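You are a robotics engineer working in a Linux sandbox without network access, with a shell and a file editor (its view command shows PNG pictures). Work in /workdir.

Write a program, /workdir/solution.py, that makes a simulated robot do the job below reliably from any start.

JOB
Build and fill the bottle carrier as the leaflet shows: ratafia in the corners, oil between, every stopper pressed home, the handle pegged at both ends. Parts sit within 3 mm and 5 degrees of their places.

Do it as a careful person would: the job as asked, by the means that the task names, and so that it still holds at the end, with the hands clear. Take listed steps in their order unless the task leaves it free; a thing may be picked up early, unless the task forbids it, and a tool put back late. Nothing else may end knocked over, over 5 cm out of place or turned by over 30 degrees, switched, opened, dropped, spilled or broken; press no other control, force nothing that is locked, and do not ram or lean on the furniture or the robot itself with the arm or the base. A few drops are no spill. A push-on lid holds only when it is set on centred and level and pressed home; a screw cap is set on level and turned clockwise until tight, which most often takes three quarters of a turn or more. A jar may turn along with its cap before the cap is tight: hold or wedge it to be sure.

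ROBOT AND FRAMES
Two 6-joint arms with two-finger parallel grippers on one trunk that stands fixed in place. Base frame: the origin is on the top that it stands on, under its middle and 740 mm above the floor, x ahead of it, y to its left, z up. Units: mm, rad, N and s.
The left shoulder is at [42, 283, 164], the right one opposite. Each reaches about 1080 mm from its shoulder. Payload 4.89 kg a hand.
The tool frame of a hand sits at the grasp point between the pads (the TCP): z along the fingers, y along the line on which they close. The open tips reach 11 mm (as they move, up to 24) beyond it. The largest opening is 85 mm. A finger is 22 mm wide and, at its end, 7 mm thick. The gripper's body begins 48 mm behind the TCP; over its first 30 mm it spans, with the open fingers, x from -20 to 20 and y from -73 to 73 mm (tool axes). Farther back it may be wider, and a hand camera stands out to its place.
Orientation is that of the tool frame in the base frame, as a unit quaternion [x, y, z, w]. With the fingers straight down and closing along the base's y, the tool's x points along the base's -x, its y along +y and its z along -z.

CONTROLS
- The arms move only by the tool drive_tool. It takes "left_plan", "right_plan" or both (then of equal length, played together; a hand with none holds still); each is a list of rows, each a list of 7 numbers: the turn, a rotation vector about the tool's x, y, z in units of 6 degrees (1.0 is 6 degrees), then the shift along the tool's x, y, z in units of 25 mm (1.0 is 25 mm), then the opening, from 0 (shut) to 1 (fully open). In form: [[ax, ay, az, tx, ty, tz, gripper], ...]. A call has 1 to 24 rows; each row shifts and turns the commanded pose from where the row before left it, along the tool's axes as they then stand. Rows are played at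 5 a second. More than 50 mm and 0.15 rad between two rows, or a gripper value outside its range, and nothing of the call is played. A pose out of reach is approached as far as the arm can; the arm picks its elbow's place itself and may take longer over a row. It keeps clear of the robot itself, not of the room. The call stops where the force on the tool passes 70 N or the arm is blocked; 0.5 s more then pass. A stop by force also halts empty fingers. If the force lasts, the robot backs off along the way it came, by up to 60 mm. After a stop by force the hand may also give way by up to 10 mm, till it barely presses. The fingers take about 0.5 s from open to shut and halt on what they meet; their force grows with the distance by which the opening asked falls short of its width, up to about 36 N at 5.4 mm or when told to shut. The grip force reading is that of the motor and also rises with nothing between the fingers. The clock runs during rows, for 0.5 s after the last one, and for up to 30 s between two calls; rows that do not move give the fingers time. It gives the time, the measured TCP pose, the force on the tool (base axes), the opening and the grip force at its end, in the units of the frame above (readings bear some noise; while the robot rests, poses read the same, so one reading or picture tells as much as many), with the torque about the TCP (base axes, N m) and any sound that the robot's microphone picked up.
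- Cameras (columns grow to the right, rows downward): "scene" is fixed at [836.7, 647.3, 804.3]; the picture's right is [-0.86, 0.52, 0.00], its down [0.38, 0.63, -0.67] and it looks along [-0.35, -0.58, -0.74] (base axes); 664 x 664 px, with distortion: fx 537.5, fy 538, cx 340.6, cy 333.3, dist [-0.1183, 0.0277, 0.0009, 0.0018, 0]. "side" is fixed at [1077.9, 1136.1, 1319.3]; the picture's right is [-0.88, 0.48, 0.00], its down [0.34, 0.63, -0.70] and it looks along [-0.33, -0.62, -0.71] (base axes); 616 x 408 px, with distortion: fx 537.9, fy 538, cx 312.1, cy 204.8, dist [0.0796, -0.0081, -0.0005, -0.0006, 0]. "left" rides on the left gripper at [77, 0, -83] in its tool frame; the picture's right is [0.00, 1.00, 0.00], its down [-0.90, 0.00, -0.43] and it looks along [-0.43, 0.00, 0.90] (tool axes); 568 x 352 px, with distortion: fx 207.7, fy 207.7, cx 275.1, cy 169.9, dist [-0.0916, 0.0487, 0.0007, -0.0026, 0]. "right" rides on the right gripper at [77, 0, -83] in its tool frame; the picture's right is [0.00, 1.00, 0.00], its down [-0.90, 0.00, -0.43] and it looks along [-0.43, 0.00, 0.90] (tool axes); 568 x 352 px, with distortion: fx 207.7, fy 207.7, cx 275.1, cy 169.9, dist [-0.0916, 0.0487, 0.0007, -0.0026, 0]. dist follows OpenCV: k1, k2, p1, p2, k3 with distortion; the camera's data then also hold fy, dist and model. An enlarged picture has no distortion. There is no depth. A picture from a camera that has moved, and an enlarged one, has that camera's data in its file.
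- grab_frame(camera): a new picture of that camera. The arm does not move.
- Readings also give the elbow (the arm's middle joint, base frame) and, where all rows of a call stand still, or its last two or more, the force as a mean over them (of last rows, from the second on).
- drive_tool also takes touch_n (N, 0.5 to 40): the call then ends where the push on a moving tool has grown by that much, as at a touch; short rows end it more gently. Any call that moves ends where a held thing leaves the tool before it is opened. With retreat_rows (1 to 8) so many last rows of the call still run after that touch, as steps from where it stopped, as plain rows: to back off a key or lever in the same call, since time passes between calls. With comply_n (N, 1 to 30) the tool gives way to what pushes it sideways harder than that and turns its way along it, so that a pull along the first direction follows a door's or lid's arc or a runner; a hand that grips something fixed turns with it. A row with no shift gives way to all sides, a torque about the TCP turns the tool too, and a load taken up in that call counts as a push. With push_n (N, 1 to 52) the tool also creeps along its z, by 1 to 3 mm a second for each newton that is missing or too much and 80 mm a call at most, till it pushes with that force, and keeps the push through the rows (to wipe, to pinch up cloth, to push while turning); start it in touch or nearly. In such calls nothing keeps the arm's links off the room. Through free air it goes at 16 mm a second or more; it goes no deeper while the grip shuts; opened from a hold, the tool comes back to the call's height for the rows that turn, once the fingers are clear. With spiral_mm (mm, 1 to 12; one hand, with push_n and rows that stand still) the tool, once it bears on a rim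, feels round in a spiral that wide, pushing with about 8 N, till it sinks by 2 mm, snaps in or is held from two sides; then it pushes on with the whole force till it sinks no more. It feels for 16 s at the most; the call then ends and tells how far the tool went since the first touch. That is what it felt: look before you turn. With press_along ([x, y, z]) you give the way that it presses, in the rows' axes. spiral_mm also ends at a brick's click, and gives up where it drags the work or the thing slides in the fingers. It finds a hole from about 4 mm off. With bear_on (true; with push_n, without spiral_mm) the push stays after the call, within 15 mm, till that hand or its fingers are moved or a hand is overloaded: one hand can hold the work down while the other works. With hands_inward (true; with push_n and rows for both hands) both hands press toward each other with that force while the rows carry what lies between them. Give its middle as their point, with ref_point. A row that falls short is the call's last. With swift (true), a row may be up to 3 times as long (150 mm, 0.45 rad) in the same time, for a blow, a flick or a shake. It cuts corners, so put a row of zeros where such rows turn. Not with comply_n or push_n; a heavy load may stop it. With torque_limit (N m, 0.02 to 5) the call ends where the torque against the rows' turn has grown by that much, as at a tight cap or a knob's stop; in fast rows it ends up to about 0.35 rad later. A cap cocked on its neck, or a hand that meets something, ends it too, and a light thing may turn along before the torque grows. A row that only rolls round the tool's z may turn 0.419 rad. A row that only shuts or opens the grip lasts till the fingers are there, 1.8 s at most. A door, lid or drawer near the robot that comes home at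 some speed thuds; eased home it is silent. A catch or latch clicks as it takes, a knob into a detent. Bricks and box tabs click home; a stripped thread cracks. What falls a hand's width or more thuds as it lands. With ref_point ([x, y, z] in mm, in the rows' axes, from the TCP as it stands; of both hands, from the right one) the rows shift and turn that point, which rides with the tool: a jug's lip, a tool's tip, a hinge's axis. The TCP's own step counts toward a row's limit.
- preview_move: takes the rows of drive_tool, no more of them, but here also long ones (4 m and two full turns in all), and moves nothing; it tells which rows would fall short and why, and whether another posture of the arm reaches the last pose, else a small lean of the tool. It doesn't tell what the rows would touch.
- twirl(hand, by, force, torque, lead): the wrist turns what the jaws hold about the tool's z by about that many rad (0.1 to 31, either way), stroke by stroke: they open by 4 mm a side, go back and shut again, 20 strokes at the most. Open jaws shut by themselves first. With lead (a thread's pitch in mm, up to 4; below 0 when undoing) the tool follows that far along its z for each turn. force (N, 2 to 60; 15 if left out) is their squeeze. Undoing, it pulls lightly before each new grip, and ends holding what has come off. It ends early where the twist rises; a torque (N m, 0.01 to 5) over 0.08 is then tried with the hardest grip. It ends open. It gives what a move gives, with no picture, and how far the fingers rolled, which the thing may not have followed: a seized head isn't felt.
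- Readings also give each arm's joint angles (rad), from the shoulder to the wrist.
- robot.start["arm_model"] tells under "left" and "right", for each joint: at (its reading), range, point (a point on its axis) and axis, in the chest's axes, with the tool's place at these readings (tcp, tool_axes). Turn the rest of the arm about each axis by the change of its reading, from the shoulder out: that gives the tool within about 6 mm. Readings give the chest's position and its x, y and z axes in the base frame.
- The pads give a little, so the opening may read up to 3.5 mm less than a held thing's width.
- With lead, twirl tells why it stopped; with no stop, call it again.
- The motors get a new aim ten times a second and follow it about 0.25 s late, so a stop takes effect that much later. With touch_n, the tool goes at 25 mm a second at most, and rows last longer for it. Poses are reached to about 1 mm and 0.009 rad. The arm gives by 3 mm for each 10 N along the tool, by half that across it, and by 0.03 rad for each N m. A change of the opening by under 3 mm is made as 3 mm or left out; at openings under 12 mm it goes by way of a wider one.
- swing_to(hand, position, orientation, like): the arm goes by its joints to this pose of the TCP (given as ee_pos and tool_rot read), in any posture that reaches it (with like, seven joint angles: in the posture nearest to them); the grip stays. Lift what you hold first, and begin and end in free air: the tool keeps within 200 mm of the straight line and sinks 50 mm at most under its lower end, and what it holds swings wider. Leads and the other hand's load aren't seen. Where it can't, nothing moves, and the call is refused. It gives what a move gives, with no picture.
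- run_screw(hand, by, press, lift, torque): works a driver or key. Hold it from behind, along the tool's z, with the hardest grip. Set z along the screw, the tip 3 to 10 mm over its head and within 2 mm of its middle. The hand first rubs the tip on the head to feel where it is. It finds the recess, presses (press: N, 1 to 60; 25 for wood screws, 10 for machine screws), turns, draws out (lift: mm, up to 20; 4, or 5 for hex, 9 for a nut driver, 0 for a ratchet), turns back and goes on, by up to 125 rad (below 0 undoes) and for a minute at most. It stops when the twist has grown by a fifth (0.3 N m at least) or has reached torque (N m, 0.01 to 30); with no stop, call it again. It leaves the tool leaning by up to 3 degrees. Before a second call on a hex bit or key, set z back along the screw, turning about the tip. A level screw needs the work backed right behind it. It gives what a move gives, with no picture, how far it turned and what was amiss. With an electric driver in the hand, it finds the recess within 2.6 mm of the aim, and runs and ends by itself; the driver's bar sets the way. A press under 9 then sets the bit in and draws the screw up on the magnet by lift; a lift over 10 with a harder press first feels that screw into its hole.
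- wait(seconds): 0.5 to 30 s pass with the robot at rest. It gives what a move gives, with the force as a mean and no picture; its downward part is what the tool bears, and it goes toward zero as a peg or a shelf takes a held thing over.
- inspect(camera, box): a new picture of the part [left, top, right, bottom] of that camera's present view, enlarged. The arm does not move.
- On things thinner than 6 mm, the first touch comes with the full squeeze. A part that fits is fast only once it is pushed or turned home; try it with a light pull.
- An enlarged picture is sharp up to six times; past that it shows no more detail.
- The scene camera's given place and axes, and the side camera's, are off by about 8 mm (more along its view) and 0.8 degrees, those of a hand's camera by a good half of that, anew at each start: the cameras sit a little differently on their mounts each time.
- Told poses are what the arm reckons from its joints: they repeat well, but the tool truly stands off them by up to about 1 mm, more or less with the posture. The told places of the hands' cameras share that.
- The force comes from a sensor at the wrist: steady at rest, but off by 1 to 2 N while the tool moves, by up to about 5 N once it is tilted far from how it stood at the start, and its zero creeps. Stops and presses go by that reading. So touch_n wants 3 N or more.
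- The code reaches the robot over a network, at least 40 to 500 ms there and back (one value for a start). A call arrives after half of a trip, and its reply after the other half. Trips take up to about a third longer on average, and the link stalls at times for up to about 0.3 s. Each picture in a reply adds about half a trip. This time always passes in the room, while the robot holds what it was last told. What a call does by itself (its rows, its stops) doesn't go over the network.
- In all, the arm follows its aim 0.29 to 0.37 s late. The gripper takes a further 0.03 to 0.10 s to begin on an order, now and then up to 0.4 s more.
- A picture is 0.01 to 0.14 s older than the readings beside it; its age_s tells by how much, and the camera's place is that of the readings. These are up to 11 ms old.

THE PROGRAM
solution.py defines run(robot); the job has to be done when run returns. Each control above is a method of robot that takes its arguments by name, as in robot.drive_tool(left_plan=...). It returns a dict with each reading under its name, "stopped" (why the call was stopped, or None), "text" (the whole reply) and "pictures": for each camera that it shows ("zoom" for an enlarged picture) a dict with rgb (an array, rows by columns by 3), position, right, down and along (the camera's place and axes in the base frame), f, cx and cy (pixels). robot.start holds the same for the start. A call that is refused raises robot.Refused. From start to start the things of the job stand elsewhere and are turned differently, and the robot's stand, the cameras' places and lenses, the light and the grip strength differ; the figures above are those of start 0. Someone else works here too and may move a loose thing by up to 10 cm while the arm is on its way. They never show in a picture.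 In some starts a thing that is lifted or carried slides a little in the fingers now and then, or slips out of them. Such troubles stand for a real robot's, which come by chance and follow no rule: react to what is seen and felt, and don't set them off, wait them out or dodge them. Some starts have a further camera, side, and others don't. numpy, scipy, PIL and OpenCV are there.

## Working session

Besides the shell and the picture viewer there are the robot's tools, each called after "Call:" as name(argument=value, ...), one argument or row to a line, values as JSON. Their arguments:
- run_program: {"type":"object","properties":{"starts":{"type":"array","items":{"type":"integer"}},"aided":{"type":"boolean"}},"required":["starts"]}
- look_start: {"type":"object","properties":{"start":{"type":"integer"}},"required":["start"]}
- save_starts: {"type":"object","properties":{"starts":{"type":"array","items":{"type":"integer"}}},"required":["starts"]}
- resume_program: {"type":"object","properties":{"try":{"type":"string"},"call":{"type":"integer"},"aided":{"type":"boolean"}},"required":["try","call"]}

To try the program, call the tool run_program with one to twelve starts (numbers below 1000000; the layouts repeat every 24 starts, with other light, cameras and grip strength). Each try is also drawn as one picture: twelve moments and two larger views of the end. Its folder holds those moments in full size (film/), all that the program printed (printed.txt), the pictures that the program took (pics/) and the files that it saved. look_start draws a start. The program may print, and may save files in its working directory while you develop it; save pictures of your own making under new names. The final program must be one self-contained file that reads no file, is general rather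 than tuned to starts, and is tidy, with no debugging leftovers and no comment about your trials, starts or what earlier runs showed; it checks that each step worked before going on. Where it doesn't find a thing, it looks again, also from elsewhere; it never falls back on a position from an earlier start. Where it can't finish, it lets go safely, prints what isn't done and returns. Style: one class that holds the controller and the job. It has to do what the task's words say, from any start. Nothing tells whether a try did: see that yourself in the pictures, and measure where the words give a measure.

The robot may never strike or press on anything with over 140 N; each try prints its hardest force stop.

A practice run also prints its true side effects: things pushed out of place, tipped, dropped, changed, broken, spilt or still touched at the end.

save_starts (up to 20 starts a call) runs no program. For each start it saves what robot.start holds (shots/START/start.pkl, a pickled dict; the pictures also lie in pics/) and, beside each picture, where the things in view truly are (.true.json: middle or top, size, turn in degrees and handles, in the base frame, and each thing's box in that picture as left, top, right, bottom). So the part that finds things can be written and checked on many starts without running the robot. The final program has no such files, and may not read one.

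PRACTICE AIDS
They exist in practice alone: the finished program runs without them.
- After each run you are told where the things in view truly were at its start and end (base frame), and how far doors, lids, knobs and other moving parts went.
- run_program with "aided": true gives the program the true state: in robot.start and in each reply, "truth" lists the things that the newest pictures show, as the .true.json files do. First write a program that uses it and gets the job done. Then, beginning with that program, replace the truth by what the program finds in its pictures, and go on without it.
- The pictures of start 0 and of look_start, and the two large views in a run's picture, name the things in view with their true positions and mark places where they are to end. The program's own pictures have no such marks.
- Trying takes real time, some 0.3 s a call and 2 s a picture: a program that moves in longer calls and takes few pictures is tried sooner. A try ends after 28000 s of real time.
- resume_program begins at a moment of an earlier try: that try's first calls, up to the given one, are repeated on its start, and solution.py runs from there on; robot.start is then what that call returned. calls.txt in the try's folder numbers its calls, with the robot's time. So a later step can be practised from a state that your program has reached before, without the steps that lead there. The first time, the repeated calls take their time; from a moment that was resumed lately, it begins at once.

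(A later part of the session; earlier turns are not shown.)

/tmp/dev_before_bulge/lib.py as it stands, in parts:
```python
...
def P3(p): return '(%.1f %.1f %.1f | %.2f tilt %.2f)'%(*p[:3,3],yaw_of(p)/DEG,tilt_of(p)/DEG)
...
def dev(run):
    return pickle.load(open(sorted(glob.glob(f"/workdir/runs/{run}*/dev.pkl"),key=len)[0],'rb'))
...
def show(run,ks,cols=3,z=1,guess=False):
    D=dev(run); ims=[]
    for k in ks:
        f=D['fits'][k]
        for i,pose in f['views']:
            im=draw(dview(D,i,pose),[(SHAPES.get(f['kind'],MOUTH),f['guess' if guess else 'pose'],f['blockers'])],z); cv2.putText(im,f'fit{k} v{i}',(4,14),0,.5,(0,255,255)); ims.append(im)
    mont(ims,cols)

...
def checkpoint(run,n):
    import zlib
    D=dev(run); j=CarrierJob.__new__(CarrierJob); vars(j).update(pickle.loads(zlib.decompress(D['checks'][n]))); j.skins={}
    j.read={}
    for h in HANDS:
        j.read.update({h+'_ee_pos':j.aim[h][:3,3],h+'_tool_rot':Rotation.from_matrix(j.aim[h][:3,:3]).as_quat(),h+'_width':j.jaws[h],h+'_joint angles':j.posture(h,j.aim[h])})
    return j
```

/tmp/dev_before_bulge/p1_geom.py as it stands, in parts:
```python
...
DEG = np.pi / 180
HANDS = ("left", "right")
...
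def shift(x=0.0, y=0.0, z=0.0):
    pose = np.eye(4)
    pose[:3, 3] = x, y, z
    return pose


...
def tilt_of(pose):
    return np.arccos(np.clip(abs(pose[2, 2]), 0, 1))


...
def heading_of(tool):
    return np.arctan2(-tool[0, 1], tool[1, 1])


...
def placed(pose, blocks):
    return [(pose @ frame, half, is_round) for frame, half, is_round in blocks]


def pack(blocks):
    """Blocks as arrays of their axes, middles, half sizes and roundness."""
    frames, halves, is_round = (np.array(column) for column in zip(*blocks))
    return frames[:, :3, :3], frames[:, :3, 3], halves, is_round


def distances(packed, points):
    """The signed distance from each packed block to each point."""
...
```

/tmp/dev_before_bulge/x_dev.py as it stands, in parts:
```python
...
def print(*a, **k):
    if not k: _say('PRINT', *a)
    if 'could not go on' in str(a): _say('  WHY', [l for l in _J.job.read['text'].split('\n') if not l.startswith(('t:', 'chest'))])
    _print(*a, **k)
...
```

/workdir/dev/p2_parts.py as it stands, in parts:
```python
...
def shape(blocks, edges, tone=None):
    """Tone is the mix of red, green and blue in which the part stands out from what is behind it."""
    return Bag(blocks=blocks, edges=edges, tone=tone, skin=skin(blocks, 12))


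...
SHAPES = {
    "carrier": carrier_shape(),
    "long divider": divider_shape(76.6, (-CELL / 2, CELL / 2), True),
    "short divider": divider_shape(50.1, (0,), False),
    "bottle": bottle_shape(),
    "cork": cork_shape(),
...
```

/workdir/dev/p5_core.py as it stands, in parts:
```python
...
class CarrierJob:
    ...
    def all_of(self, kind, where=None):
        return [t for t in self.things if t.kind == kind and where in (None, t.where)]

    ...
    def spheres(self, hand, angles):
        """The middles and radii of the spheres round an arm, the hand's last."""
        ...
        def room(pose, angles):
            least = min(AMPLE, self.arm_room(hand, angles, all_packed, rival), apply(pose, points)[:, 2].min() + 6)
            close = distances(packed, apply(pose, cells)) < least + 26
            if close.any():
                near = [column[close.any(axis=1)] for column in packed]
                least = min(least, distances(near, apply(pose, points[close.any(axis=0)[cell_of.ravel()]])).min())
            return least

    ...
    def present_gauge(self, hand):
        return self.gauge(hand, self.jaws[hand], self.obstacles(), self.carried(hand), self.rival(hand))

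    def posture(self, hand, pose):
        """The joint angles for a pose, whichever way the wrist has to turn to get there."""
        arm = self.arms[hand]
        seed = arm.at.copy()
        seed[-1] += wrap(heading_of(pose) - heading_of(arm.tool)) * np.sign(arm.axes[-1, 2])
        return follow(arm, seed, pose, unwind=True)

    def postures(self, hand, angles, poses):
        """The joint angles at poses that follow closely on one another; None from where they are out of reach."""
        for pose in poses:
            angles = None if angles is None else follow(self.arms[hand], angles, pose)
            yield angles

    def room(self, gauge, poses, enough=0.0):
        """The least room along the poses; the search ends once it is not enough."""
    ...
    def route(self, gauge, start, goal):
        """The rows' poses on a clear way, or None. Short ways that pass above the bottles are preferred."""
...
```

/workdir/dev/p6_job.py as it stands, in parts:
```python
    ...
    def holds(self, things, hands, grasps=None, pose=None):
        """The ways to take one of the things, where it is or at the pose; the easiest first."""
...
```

View /tmp/m.png

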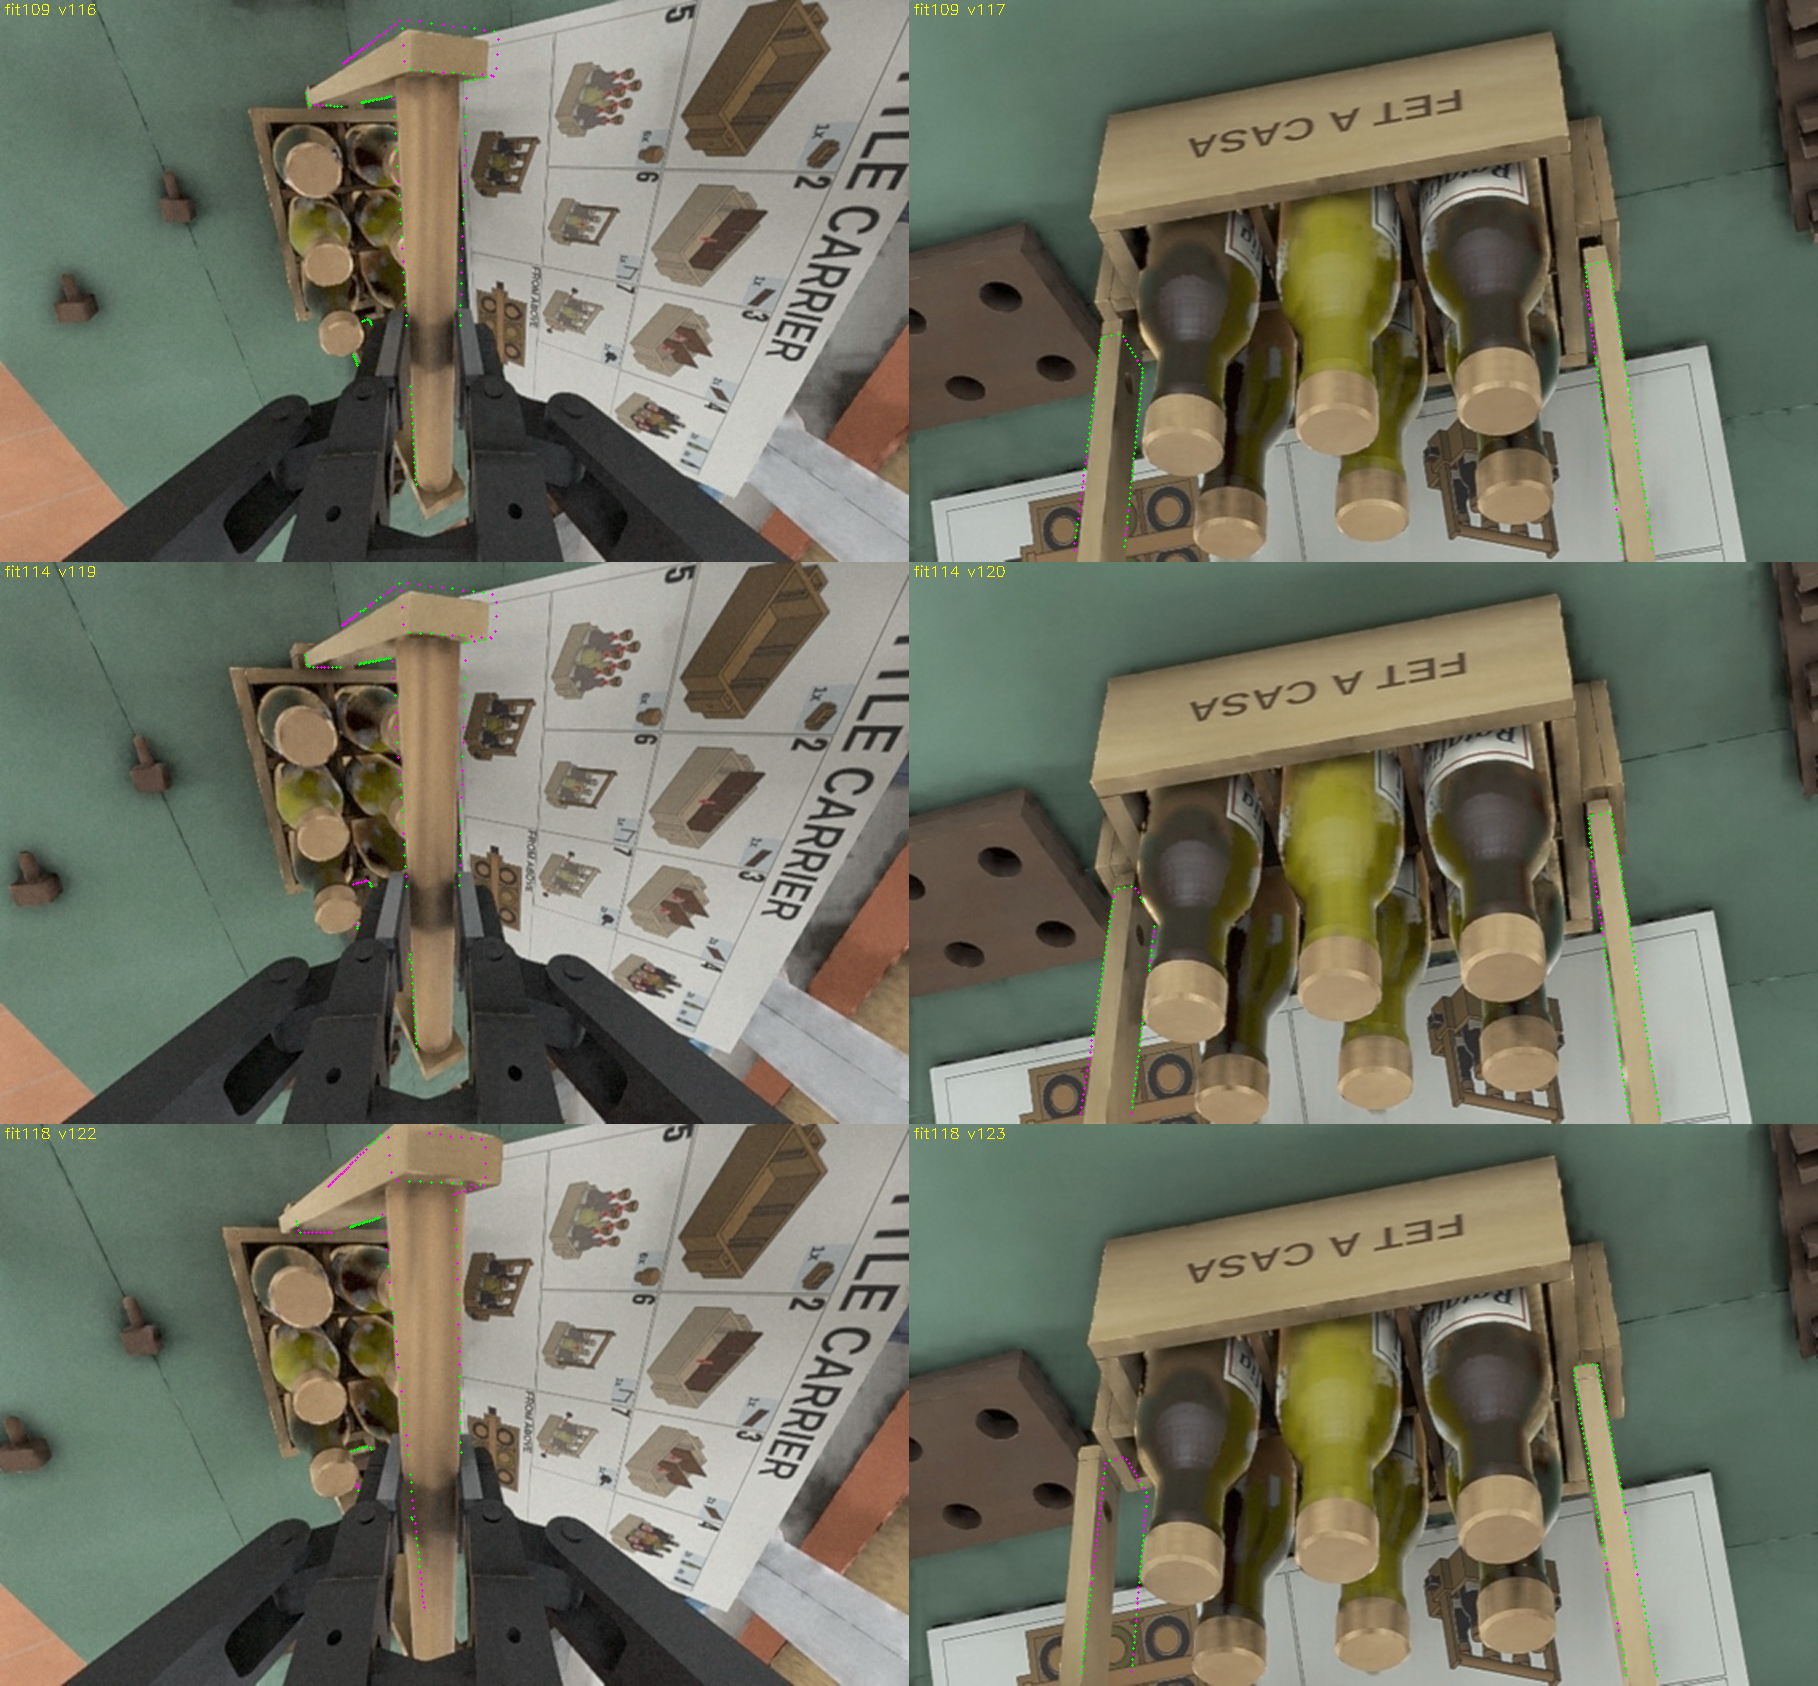

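```bash
cd /workdir; awk '/#6[6-9][0-9] |#7[0-1][0-9] /' runs/047_start68/log.txt | grep -v -E "drive.*w 85|EXTRA|SPIRAL" | cut -c1-190 | tail -60; echo; awk '/PICK .* handle/{f=1} f' runs/047_start159/log.txt | grep -v "drive.*w 85" | head -64 | cut -c1-190
```

```text
1999.2 #660   drive left {'touch_n': 4} w None -> 14.1 (425.2 -4.4 224.5|-99.1 t25.2) F [-0.1 0.6 0.1]  
2001.9 #661   drive left {'touch_n': 6} w None -> 14.1 (424.9 -4.3 197.1|-99.1 t25.1) F [-0.1 -0.7 1.4] stopped in row 9 (left hand): TOUC 
2019.4 #662   drive left {'push_n': 8, 'spiral_mm': 3, 'press_along': [-0.028703319531931525, -0.4227015501466602, 0.9058142850228507]} w None -> 14.3 (422.2 -5.6 195.6|-97.7 t24.3) F [0.7 -
2036.6 #663   drive left {'push_n': 8, 'spiral_mm': 3, 'press_along': [-0.031666248303629546, -0.41077716517872764, 0.9111856941842871]} w None -> 14.3 (420.3 -4.1 192.8|-94.4 t24.8) F [1.0 
2039.3 #664   slide_in False short 51.99
2039.3 #664 PRINT Trouble: the handle does not go in
2039.3 #664 CHECK
2043.1 #665 SETDOWN left (505.5 375.6 12.0|159.6 t0.2)
2058.6 #671   settle [0.3 0.2 0.2][-0.4 0.1 0.3][0.4 0.4 0.2] [-0.81 -0.10 0.31] [0.13 -0.31 -0.26]
2063.0 #672   drive left {'touch_n': 4} w None -> 14.3 (506.3 370.9 168.6|155.3 t24.9) F [-0.9 -0.2 -1.5]  
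2063.0 #672 PRINT Trouble: the handle did not come down on anything
2063.0 #672 CHECK
2110.9 #688 STOCK True leafle(286.8 59.8 0.0|2.5 t0.0) carrie(418.2 -7.3 0.0|84.8 t0.0) peg(642.3 32.8 9.0|-101.8 t0.0) peg(549.3 -34.4 9.0|-95.9 t0.0)
2110.9 #688 CHECK
2110.9 #688 CHECK
2121.7 #691   fit141 carrier [152] sh 0.78 n 276 d [0.0 0.1 0.0] [0.0 0.0 0.1] (418.0 -7.2 0.0|84.9 t0.0)
2126.9 #692   drive left {'touch_n': 7} w None -> 14.3 (424.2 -5.2 251.4|-99.4 t25.0) F [-0.5 0.5 -0.3]  
2135.3 #694   watch True (629.7 -63.7 358.6|-15.0 t30.0)
2135.3 #695   fit142 carrier [153] sh 0.88 n 220 d [-0.0 0.2 0.0] [0.0 0.0 -0.0] (417.8 -7.2 0.0|84.9 t0.0)
2135.3 #697   fit143 carrier [155] sh 0.79 n 316 d [-0.1 -0.0 0.2] [0.0 -0.0 0.2] (417.8 -7.3 0.2|85.1 t0.0)
2135.3 #697   fit144 handle [154, 155] sh 0.48 n 143 d [2.2 0.0 0.2] [2.3 -1.5 1.4] (424.2 -14.0 80.2|-93.8 t2.8)
2135.3 #697   fit145 handle [154, 155] sh 0.49 n 155 d [3.6 0.0 0.8] [3.5 -1.0 0.8] (427.4 -14.2 80.9|-94.4 t3.7)
2135.3 #697   fit146 handle [154, 155] sh 0.37 n 111 d [8.0 0.1 -0.4] [-1.3 3.4 0.6] (414.7 -5.5 79.5|-94.5 t3.5)
2140.4 #699   fit147 carrier [156] sh 0.87 n 211 d [0.2 -0.0 0.0] [0.0 0.0 -0.0] (417.9 -7.0 0.0|84.9 t0.0)
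2140.4 #701   fit148 carrier [158] sh 0.78 n 290 d [-0.2 0.0 0.1] [0.0 0.0 0.2] (417.8 -7.3 0.1|85.1 t0.0)
2140.4 #701   fit149 handle [157, 158] sh 0.50 n 170 d [0.1 0.1 -1.2] [1.0 0.2 0.2] (421.3 -7.0 63.6|-94.6 t1.3)
2140.4 #701   fit150 handle [157, 158] sh 0.51 n 171 d [-0.0 -0.1 -5.6] [1.0 0.1 0.3] (420.9 -7.1 59.2|-94.5 t1.2)
2140.4 #701   fit151 handle [157, 158] sh 0.51 n 170 d [-0.0 -0.2 -6.1] [0.9 0.1 0.4] (420.6 -7.1 58.8|-94.5 t1.1)
2145.4 #702   settle  [-0.15 -0.23 0.13] [0.01 0.02 0.11]
2147.6 #703   drive left {'touch_n': 4} w None -> 14.3 (424.7 -3.7 225.4|-100.8 t28.5) F [-0.4 0.6 -0.1]  
2150.4 #704   drive left {'touch_n': 6} w None -> 14.3 (425.3 -3.1 196.7|-100.8 t28.4) F [-0.4 0.2 0.1] stopped in row 10 (left hand): TOU 
2163.4 #705   drive left {'push_n': 8, 'spiral_mm': 3, 'press_along': [-0.013393640950194536, -0.47515490666249766, 0.879800218831898]} w None -> 14.3 (428.7 1.7 190.8|-100.3 t27.8) F [-0.1 
2175.6 #706   drive left {'push_n': 8, 'spiral_mm': 3, 'press_along': [-0.03876561693133562, -0.46531550104279673, 0.8842956018398055]} w None -> 14.3 (426.4 11.8 183.9|-100.6 t28.1) F [-1.1
2175.6 #706   slide_in True short -0.32
2177.4 #707   drive left {} w 30 -> 30.4 (427.2 12.3 182.6|-100.6 t28.2) F [-0.4 0.3 0.1]  
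2180.1 #708 CHECK
2180.1 #708 PICK right peg (642.3 32.8 9.0|-101.8 t0.0) heading -12 tilt 0 cpu 199
2194.2 #710   drive right {} w 51 -> 50.8 (629.6 -63.9 358.6|-15.2 t30.2) F [-1.2 0.2 -1.0]  
2203.5 #713   fit152 peg [159] sh 0.94 n 130 d [-0.0 -0.6 0.0] [0.0 0.0 -0.3] (641.7 33.0 9.0|-102.1 t0.0)
2206.2 #714   settle  [-0.41 0.12 -0.30] [-0.09 0.24 0.15]
2208.6 #715   drive right {'touch_n': 6} w None -> 50.8 (638.8 22.1 27.1|168.1 t0.3) F [1.1 0.8 0.3]  
2210.6 #716   settle  [-0.33 0.00 0.50] [-0.09 0.24 0.15]
2212.3 #717   drive right {} w 0 -> 38.7 (639.4 22.9 28.6|167.8 t0.1) F [0.8 -0.1 2.6]  
2214.7 #718 CHECK
2214.7 #718 SETDOWN right (582.3 32.8 9.0|-41.8 t0.0)
2217.9 #719 PRINT Trouble: the peg slipped out of the fingers
2217.9 #719 CHECK

1412.2 #532 PICK right handle (277.1 -398.6 12.0|163.7 t0.0) heading -16 tilt 0 cpu 196
1416.5 #533   drive right {} w 50 -> 50.4 (234.3 -53.7 213.7|-140.7 t0.2) F [-0.4 0.3 0.5]  
1419.9 #535   fit95 handle [130] sh 0.90 n 187 d [-1.6 -0.6 0.2] [-3.4 0.0 0.1] (278.8 -398.6 12.2|163.8 t3.4)
1422.9 #536   settle  [-0.60 0.08 -0.54] [-0.01 0.10 -0.12]
1425.0 #537   drive right {'touch_n': 6} w None -> 50.7 (275.6 -409.0 198.4|163.7 t3.3) F [0.0 -0.4 0.5] stopped in row 6 (right hand): TOU 
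1425.0 #537 PRINT Trouble: the fingers met something on the way to the handle
1425.0 #537 CHECK
1566.0 #591 STOCK True leafle(392.4 122.2 0.0|-173.3 t0.0) carrie(208.8 -2.0 0.0|89.3 t0.0) handle(276.3 -425.1 12.0|166.9 t0.0) peg(86.0 -120.7 9.0|60.2 t0.0) peg(77.5 48.9 9.0|125.1 t0.0)
1566.0 #591 CHECK
1566.0 #591 CHECK
1566.0 #591 PICK right handle (276.3 -425.1 12.0|166.9 t0.0) heading -13 tilt 22 cpu 210
1578.7 #592   drive right {} w 50 -> 50.4 (409.8 -256.1 509.8|180.0 t0.2) F [-0.3 0.4 0.2]  
1581.9 #594   fit96 handle [155] sh 0.80 n 136 d [-0.2 6.7 -0.0] [2.4 0.0 -0.2] (275.0 -431.7 12.0|166.7 t2.4)
1584.9 #595   settle  [0.25 0.24 0.24] [-0.02 0.04 -0.01]
1587.3 #596   drive right {'touch_n': 6} w None -> 50.4 (277.5 -421.8 183.1|166.7 t24.4) F [-0.7 2.5 1.2]  
1587.3 #596   settle  [0.20 0.24 -0.30] [-0.02 0.04 -0.01]
1589.1 #597   drive right {} w 0 -> 17.7 (277.5 -421.8 183.2|166.7 t24.4) F [-0.5 2.3 1.4]  
1591.5 #598 CHECK
1595.8 #599 PRINT Trouble: the handle slipped out of the fingers
1595.8 #599 CHECK
1595.8 #599 CHECK
1734.0 #652 STOCK False leafle(392.0 124.5 0.0|-174.0 t0.0) carrie(208.7 -1.9 0.0|89.4 t0.0) peg(86.3 -120.8 9.0|60.8 t0.0) peg(77.6 48.5 9.0|125.4 t0.0)
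1793.0 #668 TRACE fit97 handle [180, 181, 182, 183, 184] cloud 996 [270.3 -414.4 151.4] -> (241.6 -406.0 0.0|-17.6 t0.0) zz 1.00 sh 0.67 merit 0.12 n 957 low -0.0
1838.0 #677 TRACE fit98 handle [185, 186, 187] cloud 325 [259.7 -411.9 17.8] -> (280.6 -360.6 32.9|163.6 t83.5) zz -0.11 sh 0.89 merit 0.69 n 1045 low 1.8
1838.0 #677 CHECK
1838.0 #677 CHECK
1838.0 #677 PICK right handle (280.6 -360.6 32.9|163.6 t83.5) heading -106 tilt 45 cpu 262
1854.4 #678   drive right {} w 26 -> 26.4 (409.4 -255.7 510.4|-179.8 t0.4) F [-0.2 0.6 0.2]  
1862.5 #681   fit99 other [188] sh 1.00 n 218 d [0.1 -1.2 0.0] [-0.0 -0.0 0.1] (247.6 -474.1 19.5|0.1 t0.0)
1867.3 #683   settle  [-0.15 0.54 0.42] [-0.15 -0.09 -0.12]
1869.9 #684   drive right {'touch_n': 6} w None -> 26.4 (332.7 -500.6 35.8|73.4 t44.6) F [0.6 -1.2 -0.6]  
1869.9 #684   settle  [-0.29 0.22 -0.41] [-0.15 -0.09 -0.12]
1871.9 #685   drive right {} w 0 -> 8.1 (332.6 -500.6 35.8|73.4 t44.6) F [1.0 -1.1 -0.8]  
1874.2 #686 CHECK
1874.2 #686 SETDOWN right (280.6 -320.6 0.0|163.6 t0.0)
1889.2 #691   settle [0.2 0.2 -0.1][-0.3 0.2 0.3] [-0.58 0.04 -0.22] [-0.31 -0.10 0.05]
1892.6 #692   drive right {'touch_n': 4} w None -> 8.1 (371.5 -329.6 123.1|73.4 t51.8) F [-1.3 4.4 1.1] stopped in row 12 (right hand): TO 
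1894.4 #693   drive right {} w 26 -> 26.1 (371.5 -329.5 123.1|73.5 t51.8) F [-1.0 4.6 1.5]  
1899.4 #696   fit100 handle [189] sh 0.20 n 67 d [-12.0 3.1 -0.5] [0.4 -0.0 1.5] (291.7 -326.1 -0.5|165.1 t0.4)
1899.4 #696   fit101 handle [189] sh 0.18 n 62 d [-12.5 3.2 -0.3] [0.7 -0.0 1.8] (292.2 -326.4 -0.3|165.4 t0.7)
1899.4 #696 PRINT Trouble: the handle is not where it should be
1899.4 #696 CHECK
1902.2 #697 CHECK
2043.3 #750 STOCK False leafle(391.5 124.3 0.0|-173.9 t0.0) carrie(208.8 -1.9 0.0|89.3 t0.0) peg(86.3 -120.5 9.0|59.6 t0.0) peg(77.1 48.7 9.0|123.1 t0.0)
2102.6 #763 TRACE fit102 handle [214, 215, 216, 217] cloud 1561 [270.4 -459.9 31.6] -> (301.5 -351.8 66.0|-14.3 t72.1) zz -0.31 sh 0.94 merit 0.80 n 1487 low 1.5
2102.6 #763 CHECK
2102.6 #763 CHECK
2102.6 #763 PICK right handle (301.5 -351.8 66.0|-14.3 t72.1) heading -104 tilt 56 cpu 302
2122.5 #764   drive right {} w 26 -> 26.4 (410.9 -255.5 510.5|179.9 t0.4) F [-0.6 0.1 0.3]  
2130.7 #767   fit103 other [218] sh 1.00 n 205 d [-0.6 -1.5 0.0] [-0.0 -0.0 0.1] (273.3 -462.2 29.8|0.1 t0.0)
2133.8 #768   settle  [-0.01 -0.49 -0.32] [-0.00 0.07 -0.15]
2136.2 #769   drive right {'touch_n': 6} w None -> 26.4 (359.1 -488.9 45.5|75.8 t55.8) F [0.8 -1.2 -0.9]  
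2136.2 #769   settle  [0.17 -0.46 -0.59] [-0.00 0.07 -0.15]
2138.4 #770   drive right {} w 0 -> 8.1 (359.1 -488.9 45.5|75.8 t55.8) F [0.6 -1.1 -0.6]  
2140.8 #771 CHECK
2140.8 #771 SETDOWN right (321.5 -331.8 0.0|-14.3 t0.0)
2152.8 #774   settle  [-0.40 0.05 -0.37] [-0.39 0.07 0.19]
2156.3 #775   drive right {'touch_n': 4} w None -> 8.1 (412.1 -338.4 122.0|75.7 t52.3) F [-1.2 4.0 2.6] stopped in row 13 (right hand): TO 
2158.1 #776   drive right {} w 26 -> 26.1 (412.1 -338.4 122.0|75.8 t51.8) F [-1.1 4.1 1.1]  
2163.1 #779   fit104 handle [219] sh 0.21 n 69 d [7.3 -7.5 0.1] [-4.0 -0.0 -1.1] (325.9 -341.0 0.1|-15.4 t4.0)
2163.1 #779   fit105 handle [219] sh 0.21 n 67 d [7.3 -8.6 -0.2] [-3.8 -0.1 -1.9] (325.7 -342.1 -0.2|-16.2 t3.8)
2163.1 #779 PRINT Trouble: the handle is not where it should be
2163.1 #779 CHECK
2166.2 #780 CHECK
```

```bash
cd /workdir; cat dev/res.py; cat dev/lib.py; cat dev/mk.sh; ls runs/047_start159/film; awk '/PICK .* handle/{f=1} f' runs/039_start135/log.txt | grep -v "drive.*w 85" | head -12 | cut -c1-190
```

```text
# usage: res.py RUN CALL [extra files]: builds solution.py that resumes from that checkpoint
import sys,glob,pickle,zlib,base64,os,numpy as np
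D=pickle.load(open(glob.glob(f'/workdir/runs/{sys.argv[1]}*/dev.pkl')[0],'rb')); n=int(sys.argv[2])
if n in D.get('checks',{}): z=D['checks'][n]
else:
    print('final state used; checks:',list(D.get('checks',{})))
    st={k:v for k,v in D['job'].items() if k!='read'}
    for h in st['lens']: st['lens'][h]['rgb']=np.zeros(st['lens'][h]['rgb'].shape,'u1')
    z=zlib.compress(pickle.dumps(st))
open('/tmp/x_res.py','w').write(f'_RESUME = ({n}, {base64.b64encode(z)!r})\n')
os.system('sh /workdir/dev/mk.sh dev/x_dev.py /tmp/x_res.py '+' '.join(sys.argv[3:]))
import pickle,sys,time,glob,json
sys.path.insert(0,"/workdir/dev")
for _f in sorted(glob.glob('/workdir/dev/p[1-4]_*.py')): exec(compile(open(_f).read(),_f,'exec'))
_s=open('/workdir/dev/meas.py').read(); exec(_s[_s.index('from mont'):].replace('def edges(','def edges0(').replace('def ray(','def ray0('))
def draw(view,items,z=1,gamma=.8):
    im=cv2.resize((255*(view.rgb[:,:,::-1]/255.)**gamma).astype('u1'),None,fx=z,fy=z,interpolation=cv2.INTER_CUBIC)
    for it in items:
        part,pose=it[:2]; m=match(part,pose,view,2,it[2] if len(it)>2 else ())
        for p,f,o in zip(project(view,apply(pose,m.points)),m.found,m.offset):
            cv2.circle(im,tuple(np.round((p+.5)*z-.5).astype(int).tolist()),1 if z>1.5 else 0,(0,255,0) if f and abs(o)<1.2 else (255,0,255),-1)
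    return im
def P3(p): return '(%.1f %.1f %.1f | %.2f tilt %.2f)'%(*p[:3,3],yaw_of(p)/DEG,tilt_of(p)/DEG)
exec(compile(''.join(open(f).read() for f in sorted(glob.glob('/workdir/dev/p[5-7]_*.py'))),'p5','exec'))
def fake(s):
    return CarrierJob(Bag(start=start(s)))
def views_of(run,mounts=None,pre=''):
    out=[]
    for p in pickle.load(open(f'/workdir/runs/{run}/log.pkl','rb')):
        if not p['name'].startswith(pre): continue
        m=mounts[p['hand']] if mounts else CAMERA
        v=Bag(rgb=cv2.imdecode(p['png'],1),pose=p['tool']@m,f=p['f'],centre=p['centre'],blockers=placed(p['tool'],hand_blocks(max(p['width'],0))),slopes={},hand=p['hand'],tool=p['tool'],name=p['name'],width=p['width'])
        out.append(v)
    return out
from lay import things as truth_of
S8=[0,1,2,10,11,13,15,21]
def survey_views(s):
    M=pickle.load(open('/tmp/mounts.pkl','rb'))
    return views_of(f'008_start{s}',{h:M[s,h][0] for h in HANDS},'survey')

def dev(run):
    return pickle.load(open(sorted(glob.glob(f"/workdir/runs/{run}*/dev.pkl"),key=len)[0],'rb'))
def dview(D,i,pose=None):
    p=D['views'][i]
    return Bag(rgb=cv2.imdecode(p['jpg'],1),pose=p['tool']@D['mount'][p['hand']] if pose is None else pose,f=p['f'],centre=p['centre'],blockers=list(p['blockers']),slopes={},hand=p['hand'],tool=p['tool'],id=i)
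def show(run,ks,cols=3,z=1,guess=False):
    D=dev(run); ims=[]
    for k in ks:
        f=D['fits'][k]
        for i,pose in f['views']:
            im=draw(dview(D,i,pose),[(SHAPES.get(f['kind'],MOUTH),f['guess' if guess else 'pose'],f['blockers'])],z); cv2.putText(im,f'fit{k} v{i}',(4,14),0,.5,(0,255,255)); ims.append(im)
    mont(ims,cols)

def restore(run):
    D=dev(run); j=CarrierJob.__new__(CarrierJob); vars(j).update(D['job']); j.skins={}; return j
def checkpoint(run,n):
    import zlib
    D=dev(run); j=CarrierJob.__new__(CarrierJob); vars(j).update(pickle.loads(zlib.decompress(D['checks'][n]))); j.skins={}
    j.read={}
    for h in HANDS:
        j.read.update({h+'_ee_pos':j.aim[h][:3,3],h+'_tool_rot':Rotation.from_matrix(j.aim[h][:3,:3]).as_quat(),h+'_width':j.jaws[h],h+'_joint angles':j.posture(h,j.aim[h])})
    return j
cd /workdir; cat dev/p[1-7]_*.py $@ > solution.py; python3 -m py_compile solution.py && wc -l solution.py
00_0s.png
01_55s.png
02_119s.png
03_226s.png
04_354s.png
05_509s.png
06_775s.png
07_1009s.png
08_1243s.png
09_1533s.png
10_1791s.png
11_2174s.png
 990.3 #439 PICK right handle (277.2 -398.4 12.0|163.9 t0.0) heading -16 tilt 0 cpu 140
 994.0 #440   drive right {} w 50 -> 50.9 (237.1 -53.2 213.5|-140.0 t0.1) F [0.1 0.3 0.4]  
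 997.1 #442   fit89 handle [95] sh 0.94 n 201 d [-1.1 5.5 0.0] [-0.6 0.0 -0.1] (276.8 -403.9 12.0|163.8 t0.6)
 999.5 #443   settle  [0.21 -0.11 -0.54] [0.09 -0.10 -0.19]
1001.6 #444   drive right {'touch_n': 6} w None -> 50.9 (276.6 -405.5 182.7|163.6 t0.7) F [0.2 0.1 0.2]  
1001.6 #444   settle  [0.28 -0.22 -1.54] [0.09 -0.10 -0.19]
1003.0 #445   drive right {} w 0 -> 18.8 (277.1 -405.6 183.9|164.1 t0.5) F [-0.3 -2.7 2.5]  
1003.0 #445   EXTRA the right upper arm leant on something, up to 4 N 
1005.1 #446   EXTRA the right upper arm leant on something, up to 5 N 
1005.1 #446 CHECK
1015.0 #449   fit90 carrier [96] sh 0.91 n 222 d [0.1 -0.5 0.0] [0.0 0.0 -0.1] (211.7 -1.1 0.0|90.0 t0.0)
1019.4 #450   drive right {'touch_n': 7} w None -> 17.6 (212.1 -1.2 250.5|-89.8 t0.3) F [-0.5 -1.4 0.7]  
```

```bash
cd /workdir; cat > solution.py <<'E'
import cv2
def run(robot):
    r = robot.start
    print({k: r[k] for k in r if k.startswith('right')})
    for cam in ('scene', 'side'):
        try:
            p = robot.grab_frame(camera=cam)
        except Exception as e:
            print(e)
E
```

```text
(no output)
```

Call:
resume_program(
  try="047_start159",
  call=537,
)

```text
start 159: the program ran to its end; ended at 1426 s after 2 calls; force stops 0; side effects: bc handle is still touched; picture: runs/048_start159/film.png
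truly, at the start (base frame, mm): wooden bottle carrier middle [190.0, 0.0, 29.0], turned -90.0 degrees; long divider middle [331.0, 218.0, 37.0], turned -72.0 degrees; short divider middle [245.0, 191.0, 37.0], turned -72.0 degrees; short divider middle [288.0, 205.0, 37.0], turned -72.0 degrees; small ratafia bottle middle [62.0, 181.0, 63.0], turned -112.0 degrees; small oil bottle middle [141.0, 147.0, 63.0], turned -22.0 degrees; small ratafia bottle middle [167.0, 336.0, 63.0], turned -52.0 degrees; small ratafia bottle middle [168.0, -140.0, 63.0], turned -97.0 degrees; small oil bottle middle [142.0, -238.0, 63.0], turned -36.0 degrees; small ratafia bottle middle [21.0, -182.0, 63.0], turned -86.0 degrees; carrier handle middle [277.0, -398.0, 100.0], turned -16.0 degrees; handle peg middle [71.0, 58.0, 9.0], turned -55.0 degrees; handle peg middle [91.0, -111.0, 9.0], turned -119.0 degrees; cork stopper middle [315.0, -149.0, 21.0], turned -112.0 degrees; cork stopper middle [297.0, -194.0, 21.0], turned -112.0 degrees; cork stopper middle [279.0, -238.0, 21.0], turned -112.0 degrees
truly, at the end (base frame, mm): wooden bottle carrier middle [208.0, -1.0, 29.0], turned -91.0 degrees; long divider middle [209.0, -2.0, 31.0], turned -90.0 degrees; short divider middle [208.0, -28.0, 31.0], turned -1.0 degrees; short divider middle [209.0, 25.0, 31.0], turned -1.0 degrees; small ratafia bottle middle [237.0, 52.0, 69.0], turned -143.0 degrees; small oil bottle middle [234.0, 0.0, 69.0], turned 7.0 degrees; small ratafia bottle middle [234.0, -54.0, 69.0], turned 7.0 degrees; small ratafia bottle middle [183.0, 51.0, 69.0], turned -68.0 degrees; small oil bottle middle [182.0, -1.0, 69.0], turned 57.0 degrees; small ratafia bottle middle [181.0, -53.0, 69.0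], turned -86.0 degrees; carrier handle middle [279.0, -415.0, 100.0], turned -13.0 degrees; handle peg middle [71.0, 58.0, 9.0], turned -55.0 degrees; handle peg middle [91.0, -111.0, 9.0], turned -119.0 degrees; cork stopper middle [234.0, -54.0, 132.0], turned -113.0 degrees; cork stopper middle [237.0, 52.0, 132.0], turned -85.0 degrees; cork stopper middle [234.0, 0.0, 132.0], turned -113.0 degrees
{'right_ee_pos': [275.4, -409.0, 198.3], 'right_tool_rot': [0.142, 0.989, 0.028, 0.005], 'right_force': [0.0, -0.4, 0.5], 'right_torque': [0.03, 0.0, -0.03], 'right_width': 50.7, 'right_grasp_force': 0.1, 'right_joint angles': [-0.698, -0.883, 0.0, 2.433, 1.527, 1.517, -0.414], 'right_elbow': [-187.0, -203.0, 434.0], "right joints allow a turn about the tool's z of": [3.316, -2.618]}
```

```bash
cd /workdir; ls runs/048_start159/pics; python3 -c "
import cv2,glob
fs=sorted(glob.glob('runs/048_start159/pics/*scene.png'))[-1:]+sorted(glob.glob('runs/048_start159/pics/*side.png'))[-1:]
import numpy as np
ims=[cv2.resize(cv2.imread(f),None,fx=1.4,fy=1.4,interpolation=cv2.INTER_CUBIC) for f in fs]
h=max(i.shape[0] for i in ims)
cv2.imwrite('/tmp/m.png',np.hstack([np.pad(i,((0,h-i.shape[0]),(0,0),(0,0))) for i in ims]))"
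```

```text
594_scene.json
594_scene.png
595_side.json
595_side.png
```

View /tmp/m.png

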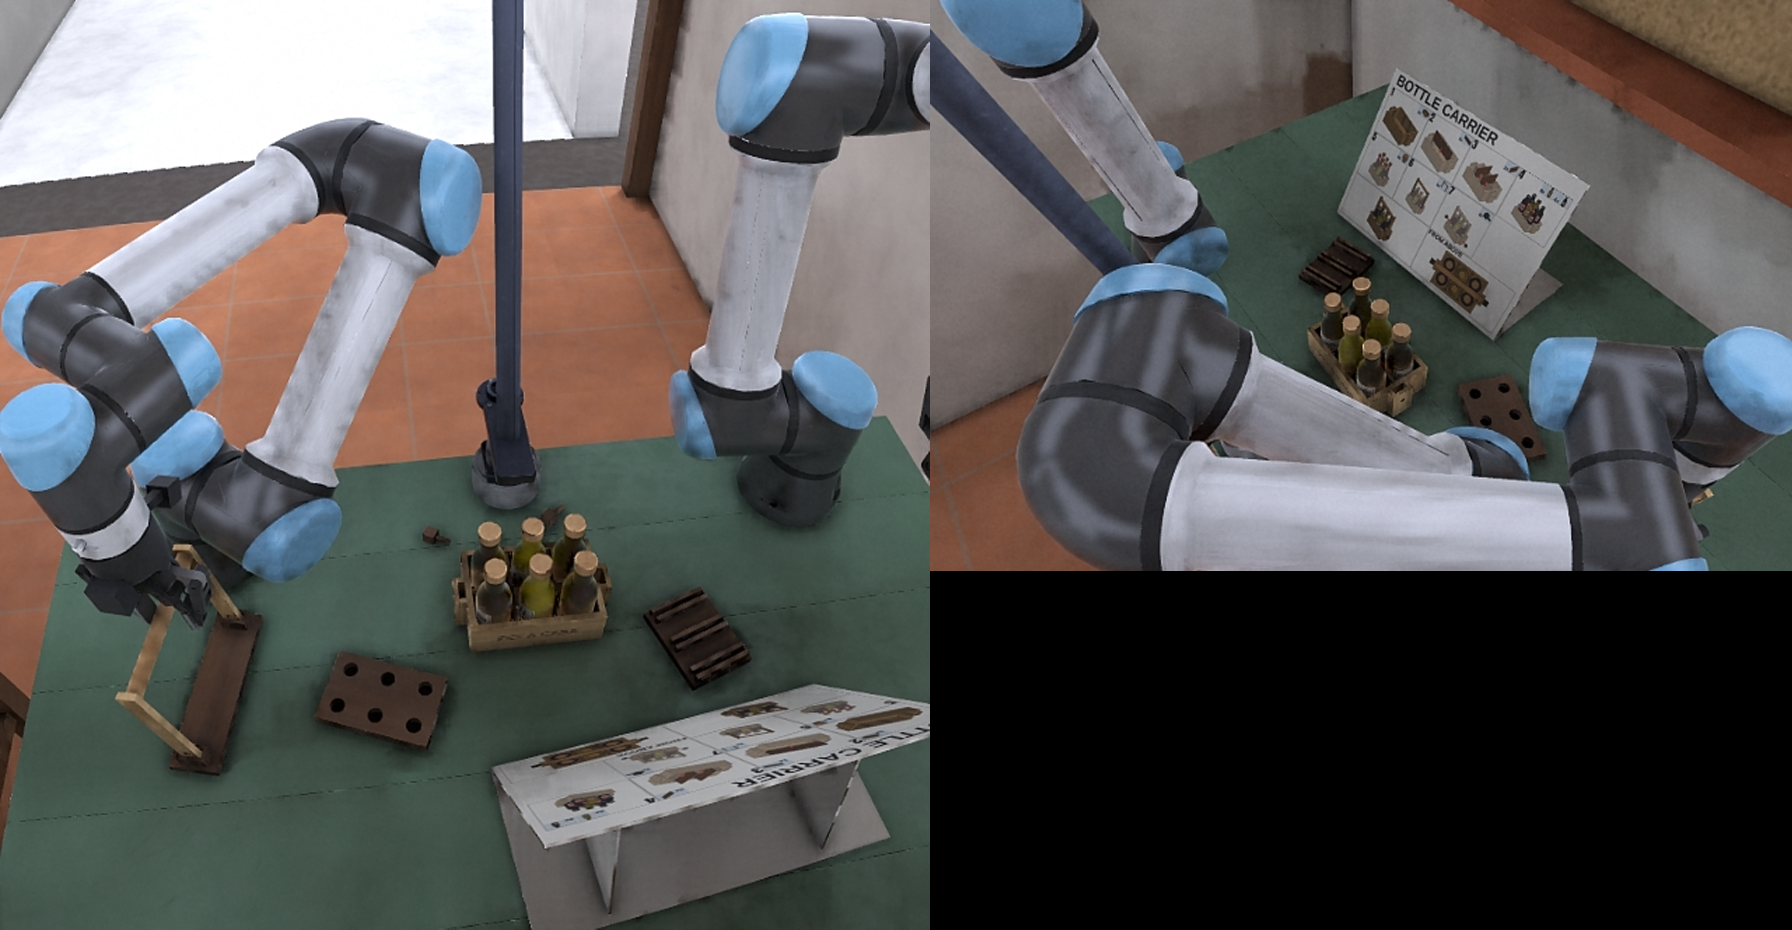

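```bash
cd /workdir; cat > /tmp/q1.py <<'E'
exec(open('/workdir/dev/lib.py').read())
j=checkpoint('047_start159',532) if 532 in dev('047_start159')['checks'] else None
D=dev('047_start159'); print(list(D['checks'])[-22:])
j=checkpoint('047_start159',[k for k in D['checks'] if k<=533][-1])
h=j.all_of('handle')[0]; print(P3(h.pose))
arm=j.arms['right']; print(arm.points.round(),arm.axes.round(2),arm.at)
blocks=placed(h.pose,SHAPES['handle'].blocks)
for ang in ([-0.698,-0.883,0,2.433,1.527,1.517,-0.414],):
    m,r=j.spheres('right',np.array(ang))
    d=distances(pack(blocks),m).min(0)-r
    for k in np.argsort(d)[:12]: print(k,arm.links[k] if k<len(arm.links) else 'hand',m[k].round(),r[k],d[k].round(1))
for hold in j.holds([h],HANDS)[:10]: print(hold.hand,round(hold.ease,1),'head %.0f tilt %.0f'%(heading_of(hold.lifted)/DEG,tilt_of(hold.lifted)/DEG),hold.lifted[:3,3].round(),hold.lifted[:3,2].round(2),j.posture(hold.hand,hold.lifted).round(2))
E
OMP_NUM_THREADS=1 python3 /tmp/q1.py
```

```text
[415, 431, 438, 455, 463, 479, 486, 502, 517, 532, 537, 591, 598, 599, 677, 686, 696, 697, 763, 771, 779, 780]
(277.1 -398.6 12.0 | 163.73 tilt 0.00)
[[  60. -420.  164.]
 [  37. -284.  164.]
 [  37. -284.  164.]
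 [-160. -449.  526.]
 [ 224. -385.  565.]
 [ 203. -260.  565.]
 [ 302. -244.  465.]] [[ 0.    0.    1.  ]
 [-0.16  0.99  0.  ]
 [ 0.    0.    0.  ]
 [-0.16  0.99  0.  ]
 [ 0.16 -0.99  0.  ]
 [-0.99 -0.16 -0.  ]
 [ 0.   -0.   -1.  ]] [ 0.16 -0.55  0.    2.02  1.47  1.57  0.16]
74 hand [ 284. -381.  210.] 32.0 -1.2
11 0 [ 144. -319.  164.] 62.0 1.1
10 0 [ 128. -339.  164.] 62.0 5.1
12 0 [ 161. -299.  164.] 62.0 7.6
75 hand [ 267. -438.  206.] 32.0 10.4
15 1 [ 149. -314.  164.] 53.0 10.7
9 0 [ 111. -359.  164.] 62.0 15.5
8 0 [  94. -379.  164.] 62.0 28.8
16 1 [ 132. -300.  182.] 53.0 32.4
14 1 [ 131. -271.  198.] 65.0 44.2
13 1 [ 131. -271.  198.] 65.0 44.2
7 0 [  77. -400.  164.] 62.0 46.9
right 32.5 head -16 tilt 0 [ 277. -399.  219.] [ 0. -0. -1.] [-0.56 -0.85  0.    2.38  1.53  1.57 -0.28]
right 31.0 head -16 tilt 22 [ 278. -395.  219.] [-0.1  -0.36 -0.93] [-0.09 -0.65  0.    2.35  1.63  1.95  0.2 ]
right 30.1 head -16 tilt 28 [ 275. -395.  218.] [ 0.2  -0.43 -0.88] [-0.03 -0.87  0.    2.52  1.88  2.01  0.14]
right 28.9 head -16 tilt 18 [ 280. -399.  219.] [-0.3   0.09 -0.95] [-0.48 -0.56  0.    2.24  1.38  1.63 -0.19]
right 28.9 head -16 tilt 28 [ 281. -396.  218.] [-0.4  -0.26 -0.88] [-0.16 -0.43  0.    2.21  1.4   1.89  0.25]
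right 27.7 head -16 tilt 39 [ 273. -394.  217.] [ 0.43 -0.45 -0.78] [ 0.01 -1.05  0.    2.67  2.12  2.05  0.06]
right 25.8 head -16 tilt 39 [ 283. -397.  217.] [-0.61 -0.15 -0.78] [-0.21 -0.25  0.    2.11  1.23  1.85  0.28]
right 25.6 head -16 tilt 33 [ 282. -400.  218.] [-0.52  0.15 -0.84] [-0.44 -0.34  0.    2.15  1.23  1.66 -0.13]
right 25.0 head -16 tilt 45 [ 282. -394.  217.] [-0.47 -0.52 -0.71] [ 0.06 -0.25  0.    2.16  1.29  2.09  0.63]
right 24.9 head -16 tilt 42 [ 279. -393.  217.] [-0.19 -0.64 -0.74] [ 0.17 -0.42  0.    2.3   1.5   2.21  0.59]
```

```bash
cd /workdir; cat >> /tmp/q1.py <<'E'
hold=j.holds([h],HANDS)[0]
goal=shift(z=55)@hold.lifted
j.jaws['right']=50
g=j.present_gauge('right')
rows=j.route(g,j.aim['right'],goal)
for p,a in zip(rows,j.postures('right',j.posture('right',rows[0]),rows)):
    m,r=j.spheres('right',a); d=(distances(pack(blocks),m).min(0)-r)[:-6]
    print(p[:3,3].round(),a.round(2),round(g.room(p,a),1),d.argmin(),d.min().round(1))
E
OMP_NUM_THREADS=1 python3 /tmp/q1.py | tail -42; grep -E "^5(3[2-7]) " runs/047_start159/calls.txt; python3 - <<'E'
exec(open('/workdir/dev/lib.py').read())
D=dev('047_start159'); print(P3(D['views'][130]['tool']))
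show('047_start159',[95],1,2)
E
```

```text
 [ 224. -385.  565.]
 [ 203. -260.  565.]
 [ 302. -244.  465.]] [[ 0.    0.    1.  ]
 [-0.16  0.99  0.  ]
 [ 0.    0.    0.  ]
 [-0.16  0.99  0.  ]
 [ 0.16 -0.99  0.  ]
 [-0.99 -0.16 -0.  ]
 [ 0.   -0.   -1.  ]] [ 0.16 -0.55  0.    2.02  1.47  1.57  0.16]
74 hand [ 284. -381.  210.] 32.0 -1.2
11 0 [ 144. -319.  164.] 62.0 1.1
10 0 [ 128. -339.  164.] 62.0 5.1
12 0 [ 161. -299.  164.] 62.0 7.6
75 hand [ 267. -438.  206.] 32.0 10.4
15 1 [ 149. -314.  164.] 53.0 10.7
9 0 [ 111. -359.  164.] 62.0 15.5
8 0 [  94. -379.  164.] 62.0 28.8
16 1 [ 132. -300.  182.] 53.0 32.4
14 1 [ 131. -271.  198.] 65.0 44.2
13 1 [ 131. -271.  198.] 65.0 44.2
7 0 [  77. -400.  164.] 62.0 46.9
right 32.5 head -16 tilt 0 [ 277. -399.  219.] [ 0. -0. -1.] [-0.56 -0.85  0.    2.38  1.53  1.57 -0.28]
right 31.0 head -16 tilt 22 [ 278. -395.  219.] [-0.1  -0.36 -0.93] [-0.09 -0.65  0.    2.35  1.63  1.95  0.2 ]
right 30.1 head -16 tilt 28 [ 275. -395.  218.] [ 0.2  -0.43 -0.88] [-0.03 -0.87  0.    2.52  1.88  2.01  0.14]
right 28.9 head -16 tilt 18 [ 280. -399.  219.] [-0.3   0.09 -0.95] [-0.48 -0.56  0.    2.24  1.38  1.63 -0.19]
right 28.9 head -16 tilt 28 [ 281. -396.  218.] [-0.4  -0.26 -0.88] [-0.16 -0.43  0.    2.21  1.4   1.89  0.25]
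right 27.7 head -16 tilt 39 [ 273. -394.  217.] [ 0.43 -0.45 -0.78] [ 0.01 -1.05  0.    2.67  2.12  2.05  0.06]
right 25.8 head -16 tilt 39 [ 283. -397.  217.] [-0.61 -0.15 -0.78] [-0.21 -0.25  0.    2.11  1.23  1.85  0.28]
right 25.6 head -16 tilt 33 [ 282. -400.  218.] [-0.52  0.15 -0.84] [-0.44 -0.34  0.    2.15  1.23  1.66 -0.13]
right 25.0 head -16 tilt 45 [ 282. -394.  217.] [-0.47 -0.52 -0.71] [ 0.06 -0.25  0.    2.16  1.29  2.09  0.63]
right 24.9 head -16 tilt 42 [ 279. -393.  217.] [-0.19 -0.64 -0.74] [ 0.17 -0.42  0.    2.3   1.5   2.21  0.59]
[236. -64. 216.] [ 0.77 -0.24  0.    2.12  1.88  1.57  0.11] 22.0 0 63.9
[239. -88. 220.] [ 0.71 -0.3   0.    2.15  1.85  1.57  0.13] 22.0 0 63.9
[ 244. -129.  227.] [ 0.61 -0.4   0.    2.19  1.79  1.57  0.13] 22.0 0 63.9
[ 249. -169.  234.] [ 0.48 -0.5   0.    2.23  1.73  1.57  0.12] 22.0 0 63.9
[ 254. -210.  241.] [ 0.34 -0.6   0.    2.25  1.65  1.57  0.09] 22.0 0 63.9
[ 259. -251.  248.] [ 0.17 -0.68  0.    2.26  1.58  1.57  0.03] 22.0 0 63.9
[ 264. -291.  255.] [-0.03 -0.75  0.    2.26  1.51  1.57 -0.04] 22.0 8 62.2
[ 269. -332.  263.] [-0.23 -0.81  0.    2.26  1.45  1.57 -0.14] 22.0 9 51.3
[ 274. -372.  270.] [-0.44 -0.83  0.    2.25  1.41  1.57 -0.23] 22.0 10 31.8
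[ 276. -393.  273.] [-0.54 -0.84  0.    2.24  1.4   1.57 -0.27] 21.4 10 21.4
[ 277. -399.  274.] [-0.56 -0.83  0.    2.23  1.4   1.57 -0.28] 18.6 11 18.6
532 1412.2 s drive_tool
533 1416.5 s drive_tool
534 1419.9 s drive_tool
535 1420.2 s inspect
536 1422.9 s drive_tool
537 1425.0 s drive_tool
(276.4 -398.6 274.1 | 163.65 tilt 0.28)
```

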